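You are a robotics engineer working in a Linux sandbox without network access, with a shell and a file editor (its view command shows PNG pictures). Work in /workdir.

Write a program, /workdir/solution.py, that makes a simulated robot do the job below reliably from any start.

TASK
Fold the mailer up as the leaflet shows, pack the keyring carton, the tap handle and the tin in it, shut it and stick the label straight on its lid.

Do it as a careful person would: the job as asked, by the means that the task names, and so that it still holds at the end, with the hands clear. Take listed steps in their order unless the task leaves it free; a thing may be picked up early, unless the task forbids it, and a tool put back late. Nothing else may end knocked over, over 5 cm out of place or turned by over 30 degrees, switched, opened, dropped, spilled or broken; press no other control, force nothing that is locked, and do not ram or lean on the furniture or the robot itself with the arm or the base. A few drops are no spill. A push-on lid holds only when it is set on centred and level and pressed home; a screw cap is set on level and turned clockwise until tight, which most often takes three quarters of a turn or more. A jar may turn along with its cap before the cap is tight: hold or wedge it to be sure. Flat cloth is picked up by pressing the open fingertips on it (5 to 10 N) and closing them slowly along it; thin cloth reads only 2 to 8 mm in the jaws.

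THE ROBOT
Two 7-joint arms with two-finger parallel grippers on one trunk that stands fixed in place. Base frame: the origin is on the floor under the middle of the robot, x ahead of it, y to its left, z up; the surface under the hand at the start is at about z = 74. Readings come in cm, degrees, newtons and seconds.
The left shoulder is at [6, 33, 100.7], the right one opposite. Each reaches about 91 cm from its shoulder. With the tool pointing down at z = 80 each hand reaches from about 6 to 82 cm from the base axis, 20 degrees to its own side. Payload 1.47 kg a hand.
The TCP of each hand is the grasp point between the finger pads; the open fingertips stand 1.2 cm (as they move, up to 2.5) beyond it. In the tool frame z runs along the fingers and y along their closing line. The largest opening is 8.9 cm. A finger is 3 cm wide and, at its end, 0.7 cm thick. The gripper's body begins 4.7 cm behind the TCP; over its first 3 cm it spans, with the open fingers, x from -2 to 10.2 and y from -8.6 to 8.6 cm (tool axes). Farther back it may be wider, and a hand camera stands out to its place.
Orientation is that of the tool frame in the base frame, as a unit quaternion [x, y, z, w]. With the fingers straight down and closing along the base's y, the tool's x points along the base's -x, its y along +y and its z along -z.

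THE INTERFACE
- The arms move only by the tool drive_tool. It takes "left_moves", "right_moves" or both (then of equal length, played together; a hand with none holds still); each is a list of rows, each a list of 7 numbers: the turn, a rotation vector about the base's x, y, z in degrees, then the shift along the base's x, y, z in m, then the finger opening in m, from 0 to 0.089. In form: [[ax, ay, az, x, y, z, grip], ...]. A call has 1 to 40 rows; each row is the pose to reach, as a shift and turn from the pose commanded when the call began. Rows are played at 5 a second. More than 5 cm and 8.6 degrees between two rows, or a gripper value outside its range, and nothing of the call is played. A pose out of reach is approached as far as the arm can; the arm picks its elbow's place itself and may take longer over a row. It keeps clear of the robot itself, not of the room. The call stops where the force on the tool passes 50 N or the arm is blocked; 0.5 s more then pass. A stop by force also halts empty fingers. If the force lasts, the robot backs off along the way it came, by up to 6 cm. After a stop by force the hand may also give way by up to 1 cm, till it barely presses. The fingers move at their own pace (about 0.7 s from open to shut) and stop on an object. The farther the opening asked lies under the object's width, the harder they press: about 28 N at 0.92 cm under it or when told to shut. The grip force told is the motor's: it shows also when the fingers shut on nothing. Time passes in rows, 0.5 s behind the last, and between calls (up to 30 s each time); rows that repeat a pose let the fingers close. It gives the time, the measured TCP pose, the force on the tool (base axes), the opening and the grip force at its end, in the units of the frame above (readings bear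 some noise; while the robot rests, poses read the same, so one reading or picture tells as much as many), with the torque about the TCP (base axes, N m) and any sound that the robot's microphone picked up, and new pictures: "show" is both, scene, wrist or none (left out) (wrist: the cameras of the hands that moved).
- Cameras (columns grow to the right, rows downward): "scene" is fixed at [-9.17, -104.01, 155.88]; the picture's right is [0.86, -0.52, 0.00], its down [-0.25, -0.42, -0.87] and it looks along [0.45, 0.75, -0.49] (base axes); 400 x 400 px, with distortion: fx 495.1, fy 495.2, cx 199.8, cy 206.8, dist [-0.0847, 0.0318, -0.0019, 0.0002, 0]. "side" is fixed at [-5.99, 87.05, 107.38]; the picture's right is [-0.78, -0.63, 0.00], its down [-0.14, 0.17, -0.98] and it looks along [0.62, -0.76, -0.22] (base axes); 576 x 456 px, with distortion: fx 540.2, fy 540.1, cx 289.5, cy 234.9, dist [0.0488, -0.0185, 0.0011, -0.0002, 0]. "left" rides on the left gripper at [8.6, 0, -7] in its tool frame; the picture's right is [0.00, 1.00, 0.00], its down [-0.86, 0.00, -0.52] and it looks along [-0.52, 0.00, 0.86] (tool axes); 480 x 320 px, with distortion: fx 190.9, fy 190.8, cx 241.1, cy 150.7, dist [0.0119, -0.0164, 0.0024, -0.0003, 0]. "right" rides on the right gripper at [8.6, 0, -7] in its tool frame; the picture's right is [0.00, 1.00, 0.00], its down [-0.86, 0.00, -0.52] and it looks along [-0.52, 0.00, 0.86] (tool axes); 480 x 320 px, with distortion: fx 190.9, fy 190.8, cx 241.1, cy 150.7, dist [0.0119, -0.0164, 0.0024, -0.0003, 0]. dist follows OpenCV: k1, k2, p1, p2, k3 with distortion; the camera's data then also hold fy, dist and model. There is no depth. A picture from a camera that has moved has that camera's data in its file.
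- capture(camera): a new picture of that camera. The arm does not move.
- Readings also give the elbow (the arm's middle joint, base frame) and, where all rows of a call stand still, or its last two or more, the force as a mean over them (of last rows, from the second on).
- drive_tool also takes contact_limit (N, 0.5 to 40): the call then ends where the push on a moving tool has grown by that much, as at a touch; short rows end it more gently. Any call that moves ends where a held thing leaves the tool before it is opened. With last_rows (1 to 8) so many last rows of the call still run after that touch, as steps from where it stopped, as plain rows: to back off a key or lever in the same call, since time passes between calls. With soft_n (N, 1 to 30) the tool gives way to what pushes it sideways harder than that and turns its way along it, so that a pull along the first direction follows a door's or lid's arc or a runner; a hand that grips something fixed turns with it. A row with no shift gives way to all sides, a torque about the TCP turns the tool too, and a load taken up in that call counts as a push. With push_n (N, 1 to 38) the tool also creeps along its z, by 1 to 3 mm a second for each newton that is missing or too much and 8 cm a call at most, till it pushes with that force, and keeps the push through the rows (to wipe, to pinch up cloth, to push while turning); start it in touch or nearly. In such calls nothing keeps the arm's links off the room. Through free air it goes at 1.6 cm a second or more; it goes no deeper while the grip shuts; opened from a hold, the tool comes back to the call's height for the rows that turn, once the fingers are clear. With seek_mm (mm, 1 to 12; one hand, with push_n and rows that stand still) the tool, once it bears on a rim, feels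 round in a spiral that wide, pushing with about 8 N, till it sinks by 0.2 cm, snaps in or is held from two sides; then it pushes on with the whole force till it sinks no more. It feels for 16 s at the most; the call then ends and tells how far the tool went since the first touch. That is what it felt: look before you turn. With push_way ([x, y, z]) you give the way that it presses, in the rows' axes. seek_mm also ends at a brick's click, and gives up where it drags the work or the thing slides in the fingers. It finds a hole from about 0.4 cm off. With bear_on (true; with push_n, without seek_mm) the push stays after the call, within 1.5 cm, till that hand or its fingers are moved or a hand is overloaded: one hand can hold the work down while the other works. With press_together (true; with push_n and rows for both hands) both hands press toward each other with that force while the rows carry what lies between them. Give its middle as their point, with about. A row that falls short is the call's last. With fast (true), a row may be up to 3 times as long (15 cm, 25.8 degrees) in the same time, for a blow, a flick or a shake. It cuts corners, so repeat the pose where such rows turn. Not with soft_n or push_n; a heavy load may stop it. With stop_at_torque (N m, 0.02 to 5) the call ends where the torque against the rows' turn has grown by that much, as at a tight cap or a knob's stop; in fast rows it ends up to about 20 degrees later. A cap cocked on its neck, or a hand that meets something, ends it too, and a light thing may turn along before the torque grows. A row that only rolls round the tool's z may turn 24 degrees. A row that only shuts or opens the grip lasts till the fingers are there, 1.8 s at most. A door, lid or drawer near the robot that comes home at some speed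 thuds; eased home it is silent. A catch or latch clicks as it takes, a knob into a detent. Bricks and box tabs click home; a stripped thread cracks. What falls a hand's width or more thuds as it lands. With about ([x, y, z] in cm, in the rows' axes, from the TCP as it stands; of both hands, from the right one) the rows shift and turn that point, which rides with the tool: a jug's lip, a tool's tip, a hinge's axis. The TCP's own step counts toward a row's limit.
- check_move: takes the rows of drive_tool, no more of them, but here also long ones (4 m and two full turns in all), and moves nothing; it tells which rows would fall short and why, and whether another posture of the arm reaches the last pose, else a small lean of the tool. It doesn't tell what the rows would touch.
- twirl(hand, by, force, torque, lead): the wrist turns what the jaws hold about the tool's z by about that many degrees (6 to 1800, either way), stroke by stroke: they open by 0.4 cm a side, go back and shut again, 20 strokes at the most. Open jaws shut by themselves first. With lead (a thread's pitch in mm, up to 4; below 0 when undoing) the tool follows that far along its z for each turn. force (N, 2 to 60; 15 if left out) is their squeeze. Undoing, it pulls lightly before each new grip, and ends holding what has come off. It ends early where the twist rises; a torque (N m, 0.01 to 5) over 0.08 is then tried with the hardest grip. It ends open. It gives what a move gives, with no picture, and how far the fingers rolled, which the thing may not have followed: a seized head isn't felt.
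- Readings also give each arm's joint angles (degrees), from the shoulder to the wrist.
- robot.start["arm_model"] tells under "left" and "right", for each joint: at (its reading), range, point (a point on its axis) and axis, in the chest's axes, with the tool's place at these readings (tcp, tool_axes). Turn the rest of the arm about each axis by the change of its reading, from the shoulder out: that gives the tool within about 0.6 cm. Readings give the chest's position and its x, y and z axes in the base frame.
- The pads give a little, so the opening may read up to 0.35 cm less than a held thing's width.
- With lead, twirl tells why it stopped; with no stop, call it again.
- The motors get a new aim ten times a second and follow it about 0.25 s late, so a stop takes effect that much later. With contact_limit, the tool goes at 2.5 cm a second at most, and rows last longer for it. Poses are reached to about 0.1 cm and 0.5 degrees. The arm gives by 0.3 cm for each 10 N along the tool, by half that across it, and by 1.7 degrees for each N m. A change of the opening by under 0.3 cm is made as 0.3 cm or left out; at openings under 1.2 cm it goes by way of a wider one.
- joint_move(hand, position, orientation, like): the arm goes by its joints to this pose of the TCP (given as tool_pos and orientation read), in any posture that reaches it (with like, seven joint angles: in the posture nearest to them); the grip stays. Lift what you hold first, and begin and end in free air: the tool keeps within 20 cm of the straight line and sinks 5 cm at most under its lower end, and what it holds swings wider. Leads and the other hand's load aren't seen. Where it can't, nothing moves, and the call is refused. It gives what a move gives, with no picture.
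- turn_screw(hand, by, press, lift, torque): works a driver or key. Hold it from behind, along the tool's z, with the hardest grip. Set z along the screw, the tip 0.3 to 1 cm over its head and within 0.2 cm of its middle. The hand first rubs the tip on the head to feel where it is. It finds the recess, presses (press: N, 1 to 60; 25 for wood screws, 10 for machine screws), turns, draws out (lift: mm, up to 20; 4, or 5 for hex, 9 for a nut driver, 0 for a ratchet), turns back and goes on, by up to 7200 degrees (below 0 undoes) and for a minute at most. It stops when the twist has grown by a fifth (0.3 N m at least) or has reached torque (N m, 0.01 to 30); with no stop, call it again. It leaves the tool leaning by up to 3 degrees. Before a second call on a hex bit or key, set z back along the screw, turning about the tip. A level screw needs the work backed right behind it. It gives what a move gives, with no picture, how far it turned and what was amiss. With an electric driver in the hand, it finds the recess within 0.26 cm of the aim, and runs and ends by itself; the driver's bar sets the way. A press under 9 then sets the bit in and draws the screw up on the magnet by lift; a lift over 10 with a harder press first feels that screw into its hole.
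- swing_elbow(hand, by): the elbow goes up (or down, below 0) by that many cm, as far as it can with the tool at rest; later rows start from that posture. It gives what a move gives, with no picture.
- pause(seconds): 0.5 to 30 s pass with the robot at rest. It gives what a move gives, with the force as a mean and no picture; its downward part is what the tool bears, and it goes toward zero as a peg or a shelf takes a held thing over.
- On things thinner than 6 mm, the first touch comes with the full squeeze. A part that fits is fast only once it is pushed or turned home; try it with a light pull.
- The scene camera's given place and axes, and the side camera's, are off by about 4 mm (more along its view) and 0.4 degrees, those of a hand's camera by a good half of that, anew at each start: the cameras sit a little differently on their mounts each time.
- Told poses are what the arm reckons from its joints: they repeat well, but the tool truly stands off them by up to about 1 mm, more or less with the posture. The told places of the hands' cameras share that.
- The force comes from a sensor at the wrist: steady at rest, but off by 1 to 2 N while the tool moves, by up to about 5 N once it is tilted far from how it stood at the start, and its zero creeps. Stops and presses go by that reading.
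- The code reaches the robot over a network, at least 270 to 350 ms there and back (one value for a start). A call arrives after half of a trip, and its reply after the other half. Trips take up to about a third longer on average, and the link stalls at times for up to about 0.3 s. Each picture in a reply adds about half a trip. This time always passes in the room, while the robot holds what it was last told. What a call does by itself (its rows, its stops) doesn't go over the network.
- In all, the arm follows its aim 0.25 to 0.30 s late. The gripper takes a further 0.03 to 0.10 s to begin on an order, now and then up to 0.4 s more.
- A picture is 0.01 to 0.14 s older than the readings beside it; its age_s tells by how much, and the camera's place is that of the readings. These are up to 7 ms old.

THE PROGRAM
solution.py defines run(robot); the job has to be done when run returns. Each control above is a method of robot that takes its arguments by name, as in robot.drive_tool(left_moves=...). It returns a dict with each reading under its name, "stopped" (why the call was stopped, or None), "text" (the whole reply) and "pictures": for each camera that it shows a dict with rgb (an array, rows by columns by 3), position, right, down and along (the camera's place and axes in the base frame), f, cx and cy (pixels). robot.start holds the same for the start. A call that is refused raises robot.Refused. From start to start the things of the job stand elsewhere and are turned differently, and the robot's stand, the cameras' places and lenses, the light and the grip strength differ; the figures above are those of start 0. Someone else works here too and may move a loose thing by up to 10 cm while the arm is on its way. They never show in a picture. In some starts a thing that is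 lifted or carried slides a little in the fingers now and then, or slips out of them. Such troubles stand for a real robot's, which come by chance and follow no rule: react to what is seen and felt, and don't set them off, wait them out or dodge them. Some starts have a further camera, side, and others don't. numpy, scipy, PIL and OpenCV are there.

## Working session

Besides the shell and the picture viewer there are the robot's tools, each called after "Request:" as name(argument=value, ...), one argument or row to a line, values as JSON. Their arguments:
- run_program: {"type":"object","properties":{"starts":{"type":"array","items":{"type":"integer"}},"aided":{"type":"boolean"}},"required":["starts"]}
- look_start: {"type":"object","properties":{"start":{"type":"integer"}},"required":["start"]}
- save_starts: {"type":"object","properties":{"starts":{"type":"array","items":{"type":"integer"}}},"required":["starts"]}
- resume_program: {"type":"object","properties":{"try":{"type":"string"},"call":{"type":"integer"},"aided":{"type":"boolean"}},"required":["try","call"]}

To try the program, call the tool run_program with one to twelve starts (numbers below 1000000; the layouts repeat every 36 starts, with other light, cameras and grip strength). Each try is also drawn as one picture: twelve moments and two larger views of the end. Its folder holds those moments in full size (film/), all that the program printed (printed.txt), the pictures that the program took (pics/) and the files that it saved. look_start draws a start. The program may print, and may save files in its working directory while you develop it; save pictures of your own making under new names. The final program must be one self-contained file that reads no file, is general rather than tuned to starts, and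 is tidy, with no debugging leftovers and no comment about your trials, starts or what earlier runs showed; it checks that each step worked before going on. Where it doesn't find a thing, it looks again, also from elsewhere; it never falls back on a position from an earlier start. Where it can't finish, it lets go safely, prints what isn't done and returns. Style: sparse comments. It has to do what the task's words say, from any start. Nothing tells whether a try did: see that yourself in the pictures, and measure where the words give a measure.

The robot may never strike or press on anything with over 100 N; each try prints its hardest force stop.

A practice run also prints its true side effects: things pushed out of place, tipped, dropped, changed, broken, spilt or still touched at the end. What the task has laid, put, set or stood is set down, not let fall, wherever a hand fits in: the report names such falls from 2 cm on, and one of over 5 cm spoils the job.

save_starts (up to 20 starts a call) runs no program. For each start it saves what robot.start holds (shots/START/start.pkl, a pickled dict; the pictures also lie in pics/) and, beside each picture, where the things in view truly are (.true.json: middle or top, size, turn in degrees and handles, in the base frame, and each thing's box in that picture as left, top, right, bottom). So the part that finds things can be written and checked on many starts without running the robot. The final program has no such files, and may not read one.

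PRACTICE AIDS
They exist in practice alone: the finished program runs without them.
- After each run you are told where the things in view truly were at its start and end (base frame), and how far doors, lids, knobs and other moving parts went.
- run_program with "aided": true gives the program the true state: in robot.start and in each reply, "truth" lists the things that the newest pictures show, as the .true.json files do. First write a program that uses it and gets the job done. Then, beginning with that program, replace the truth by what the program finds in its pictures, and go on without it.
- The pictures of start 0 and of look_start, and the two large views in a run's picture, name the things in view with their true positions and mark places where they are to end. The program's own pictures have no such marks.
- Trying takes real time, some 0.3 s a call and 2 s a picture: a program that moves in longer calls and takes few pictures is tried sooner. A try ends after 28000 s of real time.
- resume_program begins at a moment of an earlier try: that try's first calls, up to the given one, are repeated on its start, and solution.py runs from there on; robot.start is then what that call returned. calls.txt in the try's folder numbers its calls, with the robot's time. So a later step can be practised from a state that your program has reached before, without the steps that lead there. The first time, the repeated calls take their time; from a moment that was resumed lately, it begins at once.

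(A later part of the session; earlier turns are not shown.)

```bash
cd /workdir; cat src/g_job.py; cat devtail.py build.py
```

```text
from f_layout import *


def tip_of(pose): return pose[0] + pose[1].apply([0, 0, tip_length(pose[2])])
def turned(pose, like): return Frame((0, 0), 0, 0).tip(tip_of(pose), like[1], like[2])


def overhead(s, point, h=20):
    """A pose from which the hand's camera sees the point, past the fingers."""
    away = point[:2] - SHOULDER[s]
    return backed(Frame(point, bearing(away) / 2, point[2]).tip([0, 0, 0], tool(s, 0, 90, ramp(norm(away), 52, 78, 0, 32))), h)


class Job:
    def __init__(self, robot):
        self.arms = Arms(robot)
        self.eyes = Eyes(self.arms)
        self.state, self.items, self.label, self.edge = None, {}, None, None
        self.holds, self.folding = dict.fromkeys(HAND), False

    @property
    def box(self): return Box(self.state)

    # Moving

    def home(self, s):
        if self.folding:
            return Frame(self.state[:2], np.clip(wrap(self.state[2]), -25, 25)).tip([-7, 18 * s, 22], tool(s, 30, 90))
        return np.array([52, 26 * s, TABLE + 38]), tool(s, 38, 90), 0

    def travel(self, s, way):
        x, y, _ = self.arms.cmd[s][0]
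        self.arms.prepare(s, way, np.array([np.clip(x, 35, 50), s * max(s * y, 24), TABLE + 36]))

    def ready(self, s, B, *stages):
        """Turns the hand where it stands, in a posture that suits the stages."""
        way = rehearse(self.arms, B, s, stages)
        first = turned(self.arms.cmd[s], way[0])
        self.travel(s, [first, *between(first, way[0]), *way])
        return way[0]

    def begin(self, s, B, *stages):
        self.arms.go(s, [self.ready(s, B, *stages)])

    def go_home(self, s):
        self.travel(s, [self.home(s)])

    def finish(self, s):
        self.arms.go(s, away_from(self.arms.cmd[s]))
        self.go_home(s)

    def work(self, s, *stages, frame=None):
        B = frame or self.box
        self.begin(s, B, *stages)
        for stage in stages:
            stage(self.arms, B, s)
        self.finish(s)

    def hold(self, s, stage):
        B = self.box
        if self.holds[s]:
            held, at = self.holds[s]
            if held is stage and norm(at.o - B.o) < 0.7 and abs(at.yaw - B.yaw) < 4:
                return
            self.let_go(s)
        self.begin(s, B, stage)
        stage(self.arms, B, s)
        self.holds[s] = stage, B

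    def let_go(self, s):
        A, self.holds[s] = self.arms, None
        if norm(tip_of(A.cmd[s]) - tip_of(self.home(s))) > 6 and A.cmd[s][0][2] < TABLE + 30:
            if A.cmd[s][2] < A.opening(s) - 0.1:
                A.go(s, [A.shifted(s, 0, min(A.opening(s) + 2.5, 8.9))], dwell=2)
            A.go(s, [A.shifted(s, 1.5 * UP), *away_from(A.shifted(s, 1.5 * UP))])
        self.go_home(s)

    def free_hands(self):
        self.arms.loaded = False
        for s in sorted(HAND, key=lambda s: bool(self.holds[s])):
            for _ in range(3):
                try:
                    self.let_go(s)
                    break
                except Trouble as trouble:
                    print(f'Drawing back: {trouble}')

    def attempt(self, action, *arguments):
        try:
            action(*arguments)
            return True
        except (Trouble, self.arms.robot.Refused) as trouble:
            print(f'Trouble: {trouble}')
            self.free_hands()
            return False

    # Looking

    def survey(self):
        A, E = self.arms, self.eyes
        for x, y in ((52, 24), (42, 36), (60, 20)):
            for s in sorted(HAND, key=lambda s: s * A.cmd[s][0][1]):
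                self.travel(s, [(np.array([x, y * s, TABLE + 38]), tool(s, 0, 90), 0)])
            views = [E.take(name) for name in HAND.values()]
            for s in HAND:
                self.go_home(s)
            views += [E.take(name) for name in HAND.values()]
            self.state, self.edge = E.find_blank([E.take('scene')] + views), E.table_edge(views)
            if self.state is not None:
                break
        else:
            raise Unfinished("the mailer wasn't found")
        table = Plan((self.edge, -65), (55, 130), 0.4)
        self.label = max((E.find_label(view, table, self.edge) for view in views[1::2]), key=lambda found: found[0])
        self.label = self.label[1] if self.label[0] > 0.9 else self.seek_label()
        for item in ITEMS:
            score, F = max((E.find_item(item, view, table, self.edge, self.state) for view in views[::2]), key=lambda found: found[0])
            self.items[item] = F
            if score < 0.45:
                self.seek(item)
        known = [placed(outline, self.box) for outline in BLANK] + [placed(item.outline, F) for item, F in self.items.items()]
        return Layout(A, self.edge, self.label, E.find_leaflet(views[0], ROOM, known))

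    def lookouts(self, s, last, z):
        """Looks from over the place where a thing was last, then from elsewhere: yields each view with the area to search."""
        places = [(x, y * s, z) for y in (30, 45, 12) for x in (self.edge + 12, self.edge + 30)]
        for k, place in enumerate(([last.o] if last else []) + places):
            near = last and not k
            self.travel(s, [overhead(s, np.array(place), 20 if near else 30)])
            yield self.eyes.take(HAND[s]), around(np.array(place), 15 if near else 24, 0.25 if near else 0.35)

    def seek(self, item):
        for _ in range(2):
            for k, (view, plan) in enumerate(self.lookouts(1, self.items[item], TABLE)):
                score, F = self.eyes.find_item(item, view, plan, self.edge, self.state)
                if score > 0.45:
                    close = k == 0 and norm(F.o - self.items[item].o) < 6
                    self.items[item], found = self.eyes.fit_item(item, view, F)
                    if close:
                        return self.items[item]
                    break
        raise Unfinished(f"the {item.name} wasn't found")

    def seek_label(self):
        for _ in range(2):
            last = self.label if isinstance(self.label, Frame) else None
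            for k, (view, plan) in enumerate(self.lookouts(-1, last, LABEL_Z)):
                score, F = self.eyes.find_label(view, plan, self.edge)
                if score > 0.9:
                    self.label, found = self.eyes.fit_label(view, F)
                    if last and k == 0 and norm(F.o - last.o) < 6:
                        return self.label
                    break
        raise Unfinished("the label wasn't found")

    def look(self, expected=None):
        views = [self.eyes.take(name) for name in HAND.values()]
        self.state = self.eyes.track(views, self.state, expected or {})

    # Making room

    def drag(self, item, spot):
        F = self.items[item]
        frames = [Frame(place, 0, TABLE + item.thick) for place in (F.o, spot)]
        self.begin(1, frames, partial(slide, grip=0, force=8))
        slide(self.arms, frames, 1, 0, 8)
        self.items[item] = Frame(spot, F.yaw)
        self.arms.go(1, [backed(self.arms.cmd[1], 14)])

    def shove(self, route):
        """Slides the blank along the route, as far as one stroke goes."""
        frames = [Frame(pose[:2], pose[2], TABLE + CARD) for pose in route if abs(pose[2] - route[0, 2]) <= 62]
        s = min(HAND, key=lambda s: max(norm(F.o[:2] - SHOULDER[s]) for F in frames))
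        self.work(s, partial(slide, grip=6, force=15), frame=frames)
        self.state[:3] = *frames[-1].at([-PIVOT, 0, 0])[:2], frames[-1].yaw

    def make_room(self):
        layout = self.survey()
        (goal, lead), drags = layout.work_place(self.state[:3], self.items), 0
        for _ in range(18):
            route = layout.route(self.state[:3], goal, self.items)
            drag = layout.next_drag(self.state[:3], goal, lead, route, self.items) if drags < 7 else None
            if drag:
                drags += 1
                self.attempt(self.drag, *drag)
                self.seek(drag[0])
            elif norm(route[-1, :2] - route[0, :2]) > 0.9 or abs(route[-1, 2] - route[0, 2]) > 3.5:
                self.go_home(1)
                self.attempt(self.shove, route)
                self.find_blank()
            else:
                self.state[2] = wrap(self.state[2])
                return lead
        raise Unfinished("the mailer couldn't be brought within reach")

    def find_blank(self):
        state = self.eyes.find_blank([self.eyes.take(name) for name in HAND.values()])
        if state is None:
            self.survey()
        else:
            self.state = state

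    # Folding

    def held_work(self, s, holder, *stages):
        if self.holds[s]:
            self.let_go(s)
        self.hold(-s, holder)
        self.work(s, *stages)

    def bend(self, s, holder, stage, crease, usual, enough):
        """Works on a crease until it rests at a large enough angle."""
        for _ in range(4):
            self.attempt(self.held_work, s, holder, stage)
            self.look({crease: usual})
            if self.box.angles[crease] >= enough:
                return
        if self.box.angles[crease] < 0.8 * enough:
            raise Unfinished(f"the crease {crease} doesn't stay bent")

    def side(self, s):
        shut = {('outer', s): 90, ('top', s): 90, ('inner', s): 90, 'front': 90, 'back': 90, ('front ear', s): 90, ('back ear', s): 90}
        for _ in range(4):
            self.arms.heard = ''
            self.attempt(self.held_work, s, hold_front, raise_side, close_side, seat_side)
            self.look(shut)
            if 'click' in self.arms.heard:
                return
        raise Unfinished(f"the {HAND[s]} side wall doesn't lock")

    def fold_tray(self, lead):
        self.folding = True
        for s in HAND:
            self.go_home(s)
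        self.find_blank()
        self.bend(lead, hold_base, lift_front, 'front', 29, 20)
        self.bend(lead, hold_base, lift_back, 'back', 35, 22)
        self.bend(lead, hold_side, fold_back, 'back', 92, 80)
        for s in (lead, -lead):
            self.bend(s, hold_side, fold_back_ear, ('back ear', s), 92, 78)
        self.bend(-lead, hold_side, square_back, 'back', 90, 82)
        self.bend(-lead, hold_side, fold_front, 'front', 73, 60)
        for s in (-lead, lead):
            self.bend(s, hold_front, fold_front_ear, ('front ear', s), 95, 80)
            self.side(s)
        self.free_hands()

    # Packing

    def carry_in(self, item, floor):
        A, B, F = self.arms, self.box, self.items[item]
        turns = [wrap(F.yaw + a - B.yaw - item.turn) for a in (0, 180)] if item.period else [0, 30, -30, 60, -60, 90]
        others = np.array([G.o for other, G in self.items.items() if other is not item]).reshape(-1, 3)

        def stages(F): return lambda A, _, s: pick_up(A, F, s, item), partial(bring, item=item, F=F), partial(stow, item=item, floor=floor)

        def merit(F):
            near = min([9, *(norm(others - F.at([0, v, 0])).min(initial=9) for v in (-4, 4))])
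            return min(A.room(1, rehearse(A, B, 1, stages(F))), 12) - 0.02 * abs(F.yaw - B.yaw - item.turn) + near
        F = max((Frame(F.o, B.yaw + item.turn + turn) for turn in turns), key=merit)
        self.begin(1, B, *stages(F))
        try:
            pick_up(A, F, 1, item)
            bring(A, B, 1, item, F)
            stow(A, B, 1, item, floor, self.slid(item))
        except Trouble:
            if A.loaded and A.opening(1) > item.width - 0.6 and abs(B.local(A.cmd[1][0])[1]) > 14:
                put_back(A, F, 1, item)
            raise
        self.finish(1)

    def slid(self, item):
        """How far the held item lies off the fingers' middle, along u and v."""
        B, view = self.box, self.eyes.take('left')
        held = Frame(B.at([0, 28, 0]), B.yaw + item.turn)
        yaws = (held.yaw, held.yaw + 180)
        _, F = self.eyes.find_item(item, view, around(held.o, 9, 0.2), self.edge, self.state, 2.5, yaws)
        along = held.local(self.eyes.fit_item(item, view, F)[0].o)[0]
        if abs(along) > 1.2:
            raise Trouble(f'the {item.name} lies off centre in the fingers')
        return along * ray(item.turn)

    def pack(self):
        floor = CARD
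        for item in ITEMS:
            for _ in range(5):
                self.seek(item)
                if self.attempt(self.carry_in, item, floor):
                    break
            else:
                raise Unfinished(f"the {item.name} couldn't be packed")
            floor += item.thick
            del self.items[item]
            self.look()

    # Shutting

    def room_for(self, s, *stages, frame=None):
        return min(self.arms.room(s, rehearse(self.arms, frame or self.box, s, stages)), 10)

    def close_lid(self, s):
        A, B = self.arms, self.box
        self.begin(-s, B, back_up, catch_lid, press_lid)
        back_up(A, B, -s)
        self.begin(s, B, tuck_flap, leave_flap)
        tuck_flap(A, B, s)
        catch_lid(A, B, -s)
        leave_flap(A, B, s)
        press_lid(A, B, -s)
        for hand in (s, -s):
            self.finish(hand)

    def shut(self):
        for s in HAND:
            self.bend(s, hold_wall, fold_wing, ('wing', s), 96, 84)
        self.bend(max((-1, 1), key=lambda s: self.room_for(s, fold_flap)), hold_wall, fold_flap, 'flap', 44, 30)
        self.free_hands()
        for _ in range(3):
            self.look()
            s = max((-1, 1), key=lambda s: min(self.room_for(s, tuck_flap, leave_flap), self.room_for(-s, back_up, catch_lid, press_lid)))
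            self.attempt(self.close_lid, s)
            self.look({'lid': 91, 'flap': 90})
            if self.box.angles['lid'] > 85:
                return
        raise Unfinished("the lid doesn't stay shut")

    # Labelling

    def label_place(self, turn=0):
        B = Frame(self.state[:2], self.state[2] + turn)
        return Frame(B.at([0.2, -1.9, 0]), B.yaw, TABLE + 7)

    def label_stages(self, swing):
        return lambda A, _, s: peel_label(A, self.label, s, swing), partial(lay_label, swing=swing), partial(leave_label, swing=swing)

    def label_grasp(self):
        """The swing of the hand about the label's corner, and the turn of the box, with which the arm can do it."""
        best = -np.inf, 0, 0
        for turn in (0, 20, 40, 60):
            for swing in (30, 15, 45, 0, 60, 75, 88):
                room = self.room_for(-1, *self.label_stages(swing), frame=self.label_place(turn))
                best = max(best, (room, swing, turn), key=lambda choice: choice[0])
                if room >= 7:
                    return swing, turn
        return best[1:]

    def turn_box(self, turn):
        frames = [Frame(self.state[:2], self.state[2] + a, TABLE + 7) for a in (0, turn / 2, turn)]
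        self.work(1, partial(slide, grip=7, force=14), frame=frames)
        self.state[2] += turn

    def stick_label(self, swing):
        A, F = self.arms, self.label_place()
        stages = self.label_stages(swing)
        pin = self.ready(1, F, pin_label)
        self.begin(-1, F, *stages)
        for stage in stages[:2]:
            stage(A, F, -1)
        A.go(1, [pin])
        pin_label(A, F, 1)
        stages[2](A, F, -1)
        self.finish(-1)
        self.let_go(1)

    def put_label(self):
        for _ in range(3):
            self.seek_label()
            for _ in range(3):
                swing, turn = self.label_grasp()
                if not turn:
                    break
                self.go_home(-1)
                self.attempt(self.turn_box, turn)
                self.look()
            self.attempt(self.stick_label, swing)
            self.look()
            if self.label_on_lid():
                self.attempt(lambda: self.work(-1, smooth_label, frame=self.label_place()))
                return
        raise Unfinished("the label isn't on the lid")

    def label_on_lid(self):
        goal = self.label_place()
        F, found = self.eyes.fit_label(self.eyes.take('right'), goal, (2, 1.5, 1, 0.6, 0.3, 0.3))
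        return found > 0.4


def run(robot):
    job = Job(robot)
    steps = [('folding the mailer', lambda: job.fold_tray(job.make_room())), ('packing', job.pack),
             ('shutting the lid', job.shut), ('labelling', job.put_label)]
    for k, (_, step) in enumerate(steps):
        try:
            step()
        except (Unfinished, Trouble, robot.Refused) as reason:
            job.free_hands()
            print(f"Stopped, because {reason}. Not done: {', '.join(name for name, _ in steps[k:])}.")
            return
    print('The mailer is packed, shut and labelled.')
import pickle, sys, traceback, time
_print=print
LOG=open('log.txt','a',buffering=1); SHOTS=[]; T={}; JOB=[]
def print(*a): _print(f"{JOB[0].arms.last['clock']:.0f}" if JOB else '',*a,file=LOG)
def shout(*a): print(*a); _print(*a)
NAMES={'front':'front wall','back':'back wall','lid':'lid','flap':'tuck flap'}
for _s in HAND:
    for _k,_n in (('outer','outer wall'),('top','wall top'),('inner','inner wall'),('front ear','front ear'),('back ear','back ear'),('wing','lid wing')): NAMES[_k,_s]=f'{HAND[_s]} {_n}'
def short(c): return ''.join(w[0] for w in NAMES[c].split()).upper()
def truth_of(r):
    t=r.get('truth') or []
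    if isinstance(t,dict): t=t.get('things',t)
    return {x['name']:x for x in t}
def _take(self,name):
    A=self.arms; r=A.robot.capture(camera=name); pic=r['pictures'][name]; T.update(truth_of(r))
    d=dict(name=name,pic=pic,truth=truth_of(r),q={s:A.joints(s) for s in HAND},pose={s:(A.pose(s)[0],A.pose(s)[1].as_quat(),A.opening(s)) for s in HAND},
           tag=' '.join(f.name for f in traceback.extract_stack()[-3:-1]),clock=A.last['clock'],state=None if JOB[0].state is None else JOB[0].state.copy())
    SHOTS.append(d)
    with open('shots.pkl','ab') as f: pickle.dump(d,f)
    return View(name,pic,self.mounts.setdefault(name,np.zeros(6)),robot_solids(A))
Eyes.take=_take
def true_state(state):
    st=state.copy(); known=[]
    for k,c in enumerate(CREASES):
        if 'mailer '+NAMES[c] in T: st[3+k]=T['mailer '+NAMES[c]]['now']; known.append(c)
    l,r,m=T.get('mailer left outer wall'),T.get('mailer right outer wall'),T.get('mailer')
    if l and r:
        a,b=np.array(l['pivot'][:2]),np.array(r['pivot'][:2]); st[:2]=(a+b)/2; st[2]+=wrap(bearing(a-b)-90-st[2])
    elif m: st[:2]=m['centre'][:2]; st[2]+=wrap(m['yaw']+90-st[2],180)
    if l or r or m: known.append('pose')
    return st,known
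def note(*a):
    with open('shots.pkl','ab') as f: pickle.dump(a,f)
def _look(self,expected=None):
    T.clear(); expected=expected or {}; before=self.state.copy(); n=len(SHOTS); t0=time.process_time()
    if DEV.get('look','1')=='1':
        for name in ['left','right']: self.eyes.take(name)
        for c,a in expected.items(): self.state[3+CREASES.index(c)]=a
    else: LOOK(self,expected)
    t0=time.process_time()-t0
    if T or DEV.get('pics'):
        for name in self.eyes.fixed:
            if name not in [d['name'] for d in SHOTS[n:]]: self.eyes.take(name)
    st,known=true_state(self.state); note('look',before,expected,st,known,self.state.copy())
    if DEV.get('look','1')=='1': self.state=st
    out=[f'{short(c)}={self.state[3+k]:.0f}'+('?' if c not in known and T else f'({st[3+k]:.0f})' if abs(st[3+k]-self.state[3+k])>4 else '') for k,c in enumerate(CREASES) if c in expected or abs(st[3+k]-before[3+k])>4 or abs(st[3+k]-self.state[3+k])>8]
    e=self.state[:3]-st[:3]
    print('LOOK @%.1f,%.1f,%.0f'%tuple(self.state[:3]),*(['err %.1f,%.1f,%.1f'%tuple(e)] if norm(e*[1,1,.2])>.15 else []),*(['tilt',T['mailer']['tilt']] if T.get('mailer',{}).get('tilt') else []),*out,*([f'cpu{t0:.0f}'] if t0>4 else []))
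LOOK=Job.look; Job.look=_look
def watch(cls,name,after):
    f=getattr(cls,name)
    def g(self,*a,**k):
        r=f(self,*a,**k); o=after(self,r,*a,**k); return r if o is None else o
    setattr(cls,name,g)
def off(F,name,period,add=0):
    t=T.get(name)
    return f"off {F.o[0]-t['centre'][0]:.1f},{F.o[1]-t['centre'][1]:.1f},{wrap(F.yaw-t['yaw']-add,period or 1):.0f}" if t and F else ''
def _item(self,r,item,*a,**k):
    print(' ',sys._getframe(1).f_locals['f'].__name__,item.name,*(f'{x:.2f}' if not isinstance(x,Frame) else '@%.1f,%.1f,%.0f %s'%(*x.o[:2],x.yaw,off(x,item.name,item.period)) for x in r))
    t=T.get(item.name)
    if t and DEV.get('items','1')=='1':
        F=[x for x in r if isinstance(x,Frame)][0]; G=Frame(t['centre'],t['yaw'],F.o[2])
        return (G,1) if r[0] is F else (1,G)
watch(Eyes,'find_item',_item); watch(Eyes,'fit_item',_item)
def _label(self,r,*a,**k): print('  label',*(f'{x:.2f}' if not isinstance(x,Frame) else '@%.1f,%.1f,%.0f %s'%(*x.o[:2],x.yaw,off(x,'label',180,90)) for x in r if x is not None))
watch(Eyes,'find_label',_label); watch(Eyes,'fit_label',_label)
def _blank(self,r,*a):
    print('BLANK',None if r is None else np.round(r[:3],1).tolist(),*([] if r is None or not T else ['err',np.round(r[:3]-true_state(r)[0][:3],1).tolist()]))
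watch(Eyes,'find_blank',_blank)
watch(Layout,'work_place',lambda self,r,*a: print('GOAL',r[0].tolist(),r[1],'edge',self.edge))
watch(Layout,'next_drag',lambda self,r,*a: r and print('DRAG',r[0].name,r[1].tolist()))
watch(Job,'label_grasp',lambda self,r: print('GRASP',r))
GO=Arms.go; TRACE=[]
def _go(self,s,way,*a,**k):
    f=sys._getframe(1); who=f.f_code.co_name; heard=self.heard
    if who in ('pry','press'): who=f.f_back.f_code.co_name
    try: return GO(self,s,way,*a,**k)
    finally:
        if who in STAGES:
            F=(JOB[0].box.R.inv().apply(self.force(s)) if JOB[0].state is not None else self.force(s))
            if not TRACE or TRACE[0]!=(who,s): flush(); TRACE.append((who,s))
            TRACE.append(','.join(f'{v:.0f}' for v in F).replace('-0','0')+('*' if self.heard!=heard else '')+(f'g{self.opening(s):.1f}' if abs(self.opening(s)-self.cmd[s][2])>0.25 else ''))
            if DEV.get('snap') and who in DEV['snap'].split(','):
                for name in JOB[0].eyes.fixed[-1:]+[HAND[-s]]:
                    keep=dict(T); T.clear(); JOB[0].eyes.take(name); st,known=true_state(JOB[0].state); T.clear(); T.update(keep)
                    TRACE.append('['+' '.join(f'{short(c)}{st[3+k]:.0f}' for k,c in enumerate(CREASES) if c in known and abs(st[3+k]-JOB[0].state[3+k])>4)+']')
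        else: flush()
def flush():
    if TRACE: print(' ',TRACE[0][0],'LR'[TRACE[0][1]<0],*TRACE[1:]); TRACE.clear()
Arms.go=_go
STAGES={n for n,f in list(globals().items()) if callable(f) and getattr(f,'__code__',None) and f.__code__.co_varnames[:1]==('A',)}
class Spy:
    def __init__(self,robot): self.r=robot; self.start=robot.start; self.Refused=robot.Refused
    def __getattr__(self,n): return getattr(self.r,n)
    def joint_move(self,**k):
        try: r=self.r.joint_move(**k); print('  joint_move',k['hand'],r['stopped'] or ''); return r
        except self.Refused as e: print('  joint_move refused',str(e)[:100]); raise
    def drive_tool(self,**k):
        r=self.r.drive_tool(**k)
        if r['stopped'] and 'as much as was asked' not in r['stopped']: flush(); print('  STOP',r['stopped'][:150])
        for l in r['text'].split('\n'):
            if 'out of reach' in l: flush(); print('  SHORT',l[:150],{h:r[h+'_joint angles'] for h in HAND.values() if h+'_moves' in k})
        return r
INIT=Job.__init__
def _init(self,robot): INIT(self,robot); JOB.append(self)
Job.__init__=_init
RUN=run
def run(robot):
    if 'arm_model' not in robot.start: robot.start['arm_model']=pickle.load(open('/workdir/shots/0/start.pkl','rb'))['arm_model']
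    try:
        if 'resume' in DEV: exec(open('/workdir/'+DEV['resume']).read(),globals(),{'robot':Spy(robot)})
        else: RUN(Spy(robot))
    except Exception: print(traceback.format_exc())
    flush(); LOG.close(); _print(open('log.txt').read().strip().split('\n')[-1][:200])
import sys,glob,re
parts=[re.sub(r'^from [a-z]_\w+ import \*\n','',open(f).read(),flags=re.M).strip('\n') for f in sorted(glob.glob('/workdir/src/[a-z]_*.py'))]
text='\n\n\n'.join(parts)+'\n'
if len(sys.argv)>1: text+='\n\n'+f'DEV={dict(a.split("=") for a in sys.argv[2:])!r}\n'+open('/workdir/devtail.py').read()
open('/workdir/solution.py','w').write(text); compile(text,'solution.py','exec'); print(len(text.split('\n')),'lines')
```

```bash
cd /workdir; for s in 0 1; do echo == $s; grep -v "find_item\|fit_item\|label" runs/048_start$s/log.txt | cut -c1-190 | head -50; done; ls runs/048_start0 runs/048_start0/film
```

```text
== 0
11 BLANK [41.7, -0.3, 350.2] err [-0.2, 0.1, 0.0]
11 GOAL [45.0, 7.5, 0.0] 1 edge 25.75
11 DRAG tap handle [53.5, 39.0]
32   slide L 0,0,0 -1,0,5 -3,0,9 -1,-2,8 0,0,0
36 DRAG keyring carton [65.5, 34.5]
54   slide L 0,0,0 -1,1,4 -3,1,8 0,-3,8 0,0,0
62   joint_move left 
74   slide L 0,0,0 -2,1,11 -3,2,14
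74   STOP stopped in row 32 (left hand): the force on the tool passed its limit at 50 N (the readings are from after the stop); the commanded pose is now the me
81 Trouble: stopped in row 32 (left hand): the force on the tool passed its limit at 50 N (the readings are from after the stop); the commanded pose is now the measured one
82   slide L -1,0,2
86 BLANK [43.6, 3.2, 350.5] err [0.8, 1.8, 3.5]
109   slide L 0,0,0 -3,2,13 -3,2,15 -2,-4,14
109   STOP stopped in row 1 (left hand): the held thing left the tool; the commanded pose is now the measured one
113   slide L 0,0,0
115 BLANK [44.4, 5.8, 351.1] err [1.2, 3.1, 4.1]
137   slide L 0,0,0 -3,1,11 -6,2,15 -3,-4,13
137   STOP stopped in row 1 (left hand): the held thing left the tool; the commanded pose is now the measured one
141   slide L 0,0,0
144 BLANK [44.8, 6.6, 349.6] err [1.3, 3.5, 3.9]
165   slide L 0,0,0 -2,1,11 -3,1,14 -2,-4,13
165   STOP stopped in row 1 (left hand): the held thing left the tool; the commanded pose is now the measured one
169   slide L 0,0,0
172 BLANK [45.1, 7.1, 348.8] err [1.4, 3.8, 3.6]
193   slide L 0,0,0 -2,1,10 -5,2,16 -3,-4,13
193   STOP stopped in row 1 (left hand): the held thing left the tool; the commanded pose is now the measured one
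197   slide L 0,0,0
200 BLANK [45.2, 7.3, 348.5] err [1.4, 3.8, 3.5]
221   slide L 0,0,0 -3,1,10 -6,2,16 -1,-4,13
221   STOP stopped in row 1 (left hand): the held thing left the tool; the commanded pose is now the measured one
225   slide L 0,0,0
228 BLANK [45.2, 7.5, 348.2] err [1.4, 3.9, 3.3]
249   slide L 0,0,0 -4,1,11 -5,2,15 -1,-3,12
249   STOP stopped in row 1 (left hand): the held thing left the tool; the commanded pose is now the measured one
252   slide L 0,0,0
256 BLANK [45.2, 7.6, 348.2] err [1.4, 4.0, 3.2]
266   slide L 0,0,0
266   STOP stopped in row 2 (left hand): the force on the tool passed its limit at 50 N (the readings are from after the stop); the commanded pose is now the mea
268 Trouble: stopped in row 2 (left hand): the force on the tool passed its limit at 50 N (the readings are from after the stop); the commanded pose is now the measured one
270   slide L 0,0,1
273 BLANK [45.2, 7.6, 348.1] err [1.4, 4.0, 3.0]
294   slide L 0,0,0 -3,1,12 -5,2,15 -1,-3,13
294   STOP stopped in row 1 (left hand): the held thing left the tool; the commanded pose is now the measured one
298   slide L 0,0,0
301 BLANK [45.2, 7.6, 348.1] err [1.4, 4.0, 3.2]
306   joint_move left 
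325   slide L 0,0,0 -4,2,14 -4,2,14 -1,-2,12
325   STOP stopped in row 1 (left hand): the held thing left the tool; the commanded pose is now the measured one
329   slide L 0,0,0
332 BLANK [45.2, 7.7, 348.1] err [1.4, 4.0, 3.1]
== 1
12 BLANK [46.4, -10.5, 0.6] err [-0.1, 0.0, 0.6]
12 GOAL [41.0, 24.0, 10.0] 1 edge 30.75
12 DRAG keyring carton [58.0, 49.5]
35   slide L 0,-1,0 -1,0,6 -2,-1,7 -2,-1,7 0,0,0
39 DRAG tin [47.5, 54.0]
58   slide L 1,0,0 -3,1,8 -3,1,8 -1,-2,5 -1,0,-1
61 DRAG tap handle [65.5, 42.0]
79   slide L -1,0,0 0,0,5 -2,1,9 -1,-1,7 0,0,0
88   joint_move left 
100   slide L 0,0,0 0,0,8 -2,3,17
100   STOP stopped in row 36 (left hand): the held thing left the tool; the commanded pose is now the measured one
113   slide L 4,-8,28
113   STOP stopped in row 1 (left hand): the held thing left the tool; the commanded pose is now the measured one
117   slide L 0,0,0
120 BLANK [39.7, 14.7, 355.9] err [-3.9, 12.7, -12.1]
126   joint_move left 
136   slide L 0,0,0 -3,2,17 -3,2,17
136   STOP stopped in row 29 (left hand): the held thing left the tool; the commanded pose is now the measured one
146   slide L 2,-5,14
146   STOP stopped in row 1 (left hand): the held thing left the tool; the commanded pose is now the measured one
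150   slide L 0,0,0
153 BLANK [40.2, 20.3, -1.2] err [-3.3, 15.4, -8.2]
175   slide L 0,0,0 -5,2,18 -4,2,16 -2,-4,14
175   STOP stopped in row 1 (left hand): the held thing left the tool; the commanded pose is now the measured one
179   slide L 0,0,0
183 BLANK [41.0, 22.5, 0.0] err [-2.8, 16.5, -6.0]
196   slide L 0,0,1 -5,3,18 -4,2,16
196   STOP stopped in row 35 (left hand): the force on the tool passed its limit at 50 N (the readings are from after the stop); the commanded pose is now the me
204 Trouble: stopped in row 35 (left hand): the force on the tool passed its limit at 50 N (the readings are from after the stop); the commanded pose is now the measured one
206   slide L -1,0,3
210 BLANK [41.2, 23.4, 0.5] err [-2.7, 17.0, -5.3]
234   slide L 0,0,0 -6,2,22 -4,2,15 -3,0,8
234   STOP stopped in row 1 (left hand): the held thing left the tool; the commanded pose is now the measured one
238   slide L 0,0,0
241 BLANK [41.0, 24.0, 4.1] err [-0.1, 0.0, 0.1]
264   slide L 0,0,0 -5,2,20 -3,1,13 -2,-1,11
264   STOP stopped in row 1 (left hand): the held thing left the tool; the commanded pose is now the measured one
268   slide L 0,0,0
272 BLANK [41.0, 24.1, 4.2] err [-0.1, 0.1, -0.1]
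295   slide L 0,0,0 -6,3,20 -4,1,14 -2,-2,13
295   STOP stopped in row 1 (left hand): the held thing left the tool; the commanded pose is now the measured one
299   slide L 0,0,0
303 BLANK [41.0, 24.1, 4.2] err [-0.1, 0.0, 0.3]
325   slide L 0,0,0 -4,3,17 -4,3,16 1,-1,13
325   STOP stopped in row 1 (left hand): the held thing left the tool; the commanded pose is now the measured one
328   slide L 0,0,0
332 BLANK [41.0, 24.1, 4.3] err [-0.1, 0.0, 0.0]
354   slide L 0,0,0 -6,3,20 -5,3,15 0,-1,11
354   STOP stopped in row 1 (left hand): the held thing left the tool; the commanded pose is now the measured one
358   slide L 0,0,0
runs/048_start0:
calls.txt
film
film.png
log.txt
pics
printed.txt
shots.pkl
solution.py

runs/048_start0/film:
00_0s.png
01_21s.png
02_48s.png
03_71s.png
04_98s.png
05_129s.png
06_153s.png
07_204s.png
08_262s.png
09_328s.png
10_410s.png
11_498s.png
```

View /workdir/runs/048_start0/film.png

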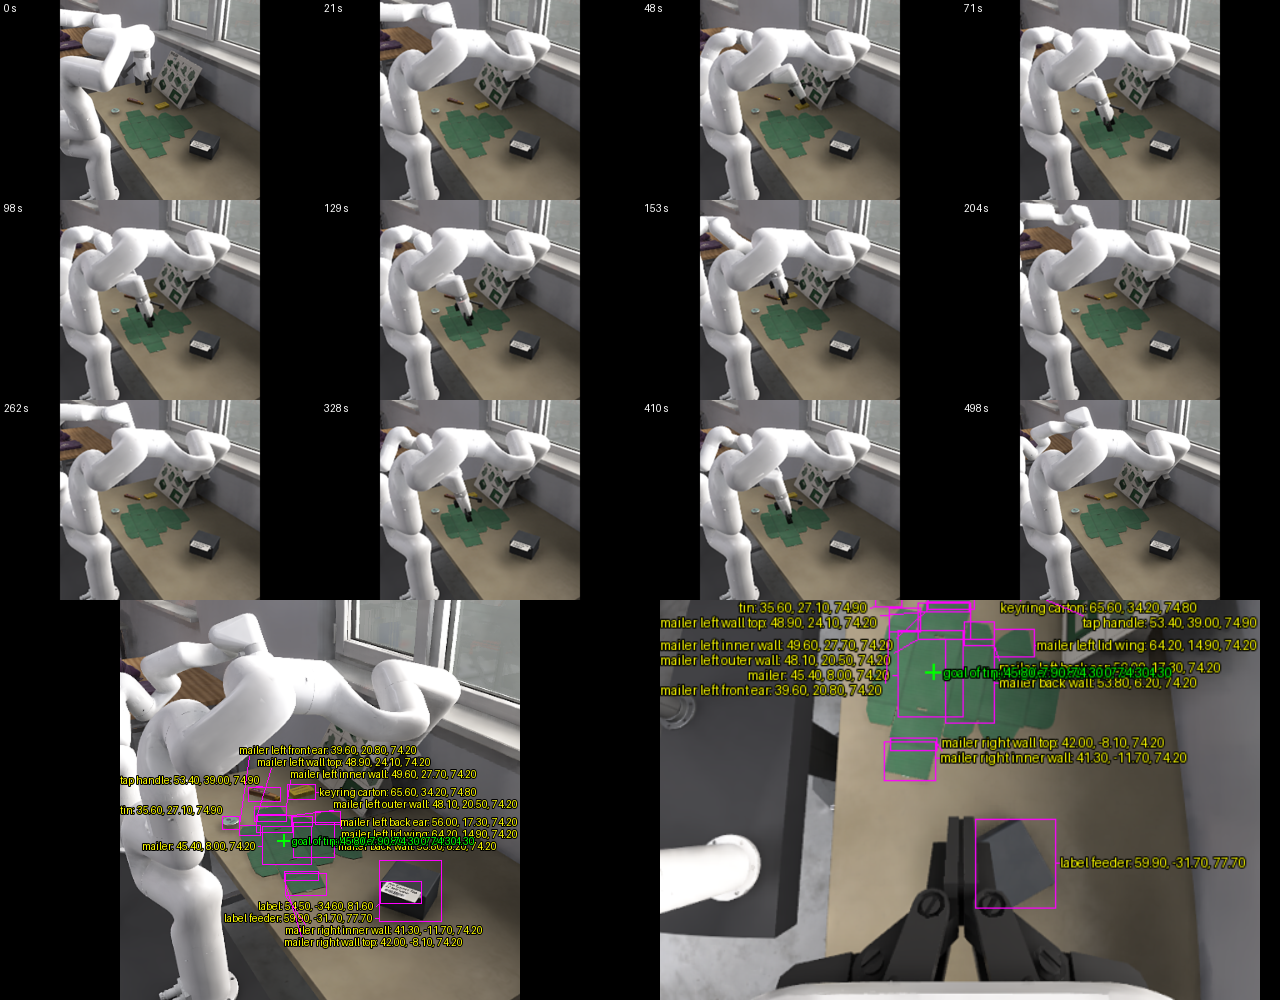

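```bash
cd /workdir; sed -n 28,60p runs/048_start0/calls.txt | cut -c1-260; cat crop.py vt.py
```

```text
28 57.1 s drive_tool
29 57.4 s capture
30 60.1 s drive_tool
31 61.9 s drive_tool
32 64.1 s joint_move
33 65.3 s drive_tool
34 68.5 s drive_tool
35 71.1 s drive_tool
36 72.3 s drive_tool
37 73.6 s drive_tool
38 80.6 s drive_tool
39 82.5 s drive_tool
40 85.3 s drive_tool
41 86.4 s drive_tool
42 86.7 s capture
43 87.2 s capture
44 89.8 s drive_tool
45 92.4 s drive_tool
46 95.4 s drive_tool
47 98.0 s drive_tool
48 99.2 s drive_tool
49 100.5 s drive_tool
50 108.8 s drive_tool
51 109.9 s drive_tool
52 111.0 s drive_tool
53 112.6 s drive_tool
54 115.4 s drive_tool
55 115.8 s capture
56 116.2 s capture
57 119.6 s drive_tool
58 122.1 s drive_tool
59 124.5 s drive_tool
60 126.3 s drive_tool
import sys,glob
from PIL import Image, ImageDraw
run=glob.glob(f'runs/{sys.argv[1]}*')[0]; n=int(sys.argv[2]); box=tuple(map(int,sys.argv[3].split(','))); sc=float(sys.argv[4]); fs=sys.argv[5:]
if fs[0].startswith('last'):
    _,cam,k=fs[0].split(':'); fs=sorted(glob.glob(f'{run}/pics/*_{cam}.png'))[-int(k):]
else: fs=[f'{run}/pics/{f}.png' for f in fs]
w,h=int((box[2]-box[0])*sc),int((box[3]-box[1])*sc)
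M=Image.new('RGB',(w*n,h*((len(fs)+n-1)//n)))
for k,f in enumerate(fs):
    i=Image.open(f).convert('RGB').crop(box).resize((w,h),Image.LANCZOS); ImageDraw.Draw(i).text((3,3),f.split('/')[-1],fill=(255,255,0)); M.paste(i,((k%n)*w,(k//n)*h))
M.save('/tmp/m.png')
import sys,pickle,time,json,glob
sys.path.insert(0,'/workdir/src')
from d_eyes import *
from b_arms import *
from PIL import Image
np.set_printoptions(precision=2,suppress=True,linewidth=170)
ST0=pickle.load(open('/workdir/shots/0/start.pkl','rb'))
class Shot(Arms):
    def __init__(A,d):
        A.d=d; A.chains={s:Chain(s,ST0['arm_model'][HAND[s]],ST0['chest position']) for s in HAND}
    def pose(A,s): return A.d['pose'][s][0],Rot.from_quat(A.d['pose'][s][1])
    def opening(A,s): return A.d['pose'][s][2]
    def joints(A,s): return np.reshape(A.d['q'][s],(1,7))
def views_of(D,mounts=None):
    mounts={} if mounts is None else mounts
    return [View(d['name'],d['pic'],mounts.setdefault(d['name'],np.zeros(6)),robot_solids(Shot(d))) for d in D]
def start_shots(s):
    r=pickle.load(open(f'/workdir/shots/{s}/start.pkl','rb'))
    return [dict(name=n,pic=p,q={s:r[h+'_joint angles'] for s,h in HAND.items()},pose={s:(np.array(r[h+'_tool_pos']),r[h+'_orientation'],r[h+'_opening']) for s,h in HAND.items()}) for n,p in r['pictures'].items()]
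M=Mailer()
def draw(v,state=None,z=2,crop=None):
    im=np.clip(v.rgb,0,255).astype(np.uint8); im[v.robot<900]=im[v.robot<900]*0.7+[60,0,0]
    im=cv2.resize(im,None,fx=z,fy=z,interpolation=cv2.INTER_CUBIC)
    if state is not None:
        P=M.edges(state,v.eye)[0]; o,c=M.telling(state,v.eye); k=v.shows(P); px=(v.project(P)+0.5)*z-0.5
        for m,col in ((o&k,(255,0,255)),(c&k,(255,255,0))):
            for p in px[m]: cv2.circle(im,tuple(np.round(p*4).astype(int)),4,col,-1,shift=2)
    return im
def sheet(ims,n):
    h=max(i.shape[0] for i in ims); w=max(i.shape[1] for i in ims); out=np.zeros((h*((len(ims)+n-1)//n),w*n,3),np.uint8)
    for k,i in enumerate(ims): out[k//n*h:k//n*h+i.shape[0],k%n*w:k%n*w+i.shape[1]]=i
    Image.fromarray(out).save('/tmp/m.png')
```

```bash
cd /workdir; grep -v "find_item\|fit_item\|label" runs/048_start24/log.txt | cut -c1-200 | head -90
```

```text
11 BLANK [46.0, 0.5, 2.2] err [-0.1, 0.0, 0.0]
11 GOAL [45.98922178409322, 0.5325047968694497, 2.1968655712515734] 1 edge 36.0
11 DRAG tin [56.5, 28.5]
33   slide L 0,0,0 -1,0,6 -2,1,9 0,-3,7 0,0,0
36 DRAG keyring carton [67.0, 25.5]
52   slide L 1,0,0 -1,0,4 -3,0,7 2,-2,7 -1,0,0
61 BLANK [46.0, 0.6, 2.1] err [-0.1, 0.1, -0.0]
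73   hold_base R 0,0,0 -3,-3,16 -3,-5,25
73   joint_move left 
96   lift_front L -1,-1,0 0,0,0 -8,-1,1 -6,0,0 -4,-2,-2 -6,-1,-2 -3,1,-1 0,1,0
99 LOOK @46.6,0.7,2 FW=32
103   joint_move left 
132   lift_back L 0,0,0 -2,1,4 6,2,2 6,2,0 3,3,0 6,2,0 1,-1,0 -1,0,0
135 LOOK @46.5,0.7,3 BW=26
153   hold_side R 0,0,0 -2,-1,16 -3,0,24
153   joint_move left 
182   fold_back L 0,0,1 3,1,22 0,-1,0
185 LOOK @46.4,0.8,4 BW=92 RBE=-28
202   fold_back_ear L 0,1,0 -1,0,0 0,1,0
203   joint_move left 
208 LOOK @46.5,0.7,3 BW=76 LBE=92?
228   hold_side L 0,0,0 0,-1,13 -2,1,28
241   fold_back_ear R 0,-1,0 0,0,0 0,0,0
243   joint_move right 
249 LOOK @46.5,0.7,4 BW=82 LBE=87 RBE=92?
265   square_back R 3,-1,0 0,0,0
268 LOOK @46.5,0.7,3 BW=92
288   fold_front R -1,0,3 0,0,0
291 LOOK @46.7,0.7,4 FW=72
310   hold_front L -1,-1,2g0.3 -3,3,14g0.3
321   fold_front_ear R 0,0,0 1,-1,0 0,0,0
325 LOOK @46.8,0.7,4 FW=90 RFE=90
329   joint_move right 
361   raise_side R 0,0,0 -2,0,8 -1,-7,7 1,-6,0 0,-5,0 0,-5,0 0,-2,0 -1,-2,0 0,-1,0 0,-1,1 0,-1,1
373   close_side R 1,0,1 0,-4,3 1,-3,4g0.9 0,0,0
376   seat_side R -4,-6,25* 0,-1,0
378 LOOK @46.8,0.8,4 tilt 1 FW=90 BW=73 ROW=90? RWT=90? RIW=85 RFE=90 RBE=90?
396   hold_front R 0,0,0g0.3 -2,-3,9g0.3
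407   fold_front_ear L -1,0,0 0,0,0 -1,1,0
411 LOOK @46.9,0.8,4 tilt 1 LFE=92 RWT=94 RBE=-34
415   joint_move left 
446   raise_side L -1,1,0 -2,1,7 -1,4,6 0,1,0 0,3,0 0,3,0 0,3,0 1,2,2 0,0,0 0,2,1 1,0,2
457   close_side L 1,-1,1 0,1,2 0,0,0g0.9 0,-1,0
460   seat_side L -4,-7,24 0,0,0
462 LOOK @46.9,0.8,4 tilt 1 FW=90 BW=71 LOW=90? LWT=90? LIW=90? LFE=91 LBE=90?
494   raise_side L 0,0,0 -3,1,12 -1,5,9 1,0,0 0,0,0 0,0,0 0,0,0 0,0,0 0,0,0 1,-1,-1 0,0,0
505   close_side L 1,0,0 0,0,0 -1,0,0 1,0,0
508   seat_side L 0,0,0 0,0,0
510 LOOK @46.9,0.8,4 tilt 1 FW=90 BW=72 LOW=90? LWT=90? LIW=90? LFE=90 LBE=90?
514   joint_move left 
545   raise_side L 0,0,0 -2,3,10 -1,3,7 0,0,0 0,-1,0 0,0,0 0,0,0 0,0,0 0,0,0 0,1,0 0,0,0
556   close_side L 0,-1,0 0,0,0 0,0,0 0,0,0
559   seat_side L 0,0,0 0,0,0
561 LOOK @46.9,0.7,4 tilt 1 FW=90 BW=72 LOW=90? LWT=90? LIW=90? LFE=89 LBE=90?
565   joint_move left 
596   raise_side L 0,0,0 -2,1,10 -1,3,6 0,0,0 -1,-1,0 0,0,0 0,0,0 0,0,0 0,0,0 0,0,0 0,0,0
607   close_side L -1,0,0 -1,0,0 -1,-1,0 1,0,0
610   seat_side L 0,0,0 0,0,0
612 LOOK @46.9,0.7,4 tilt 1 FW=90 BW=72 LOW=90? LWT=90? LIW=90? LFE=91 LBE=90?
```

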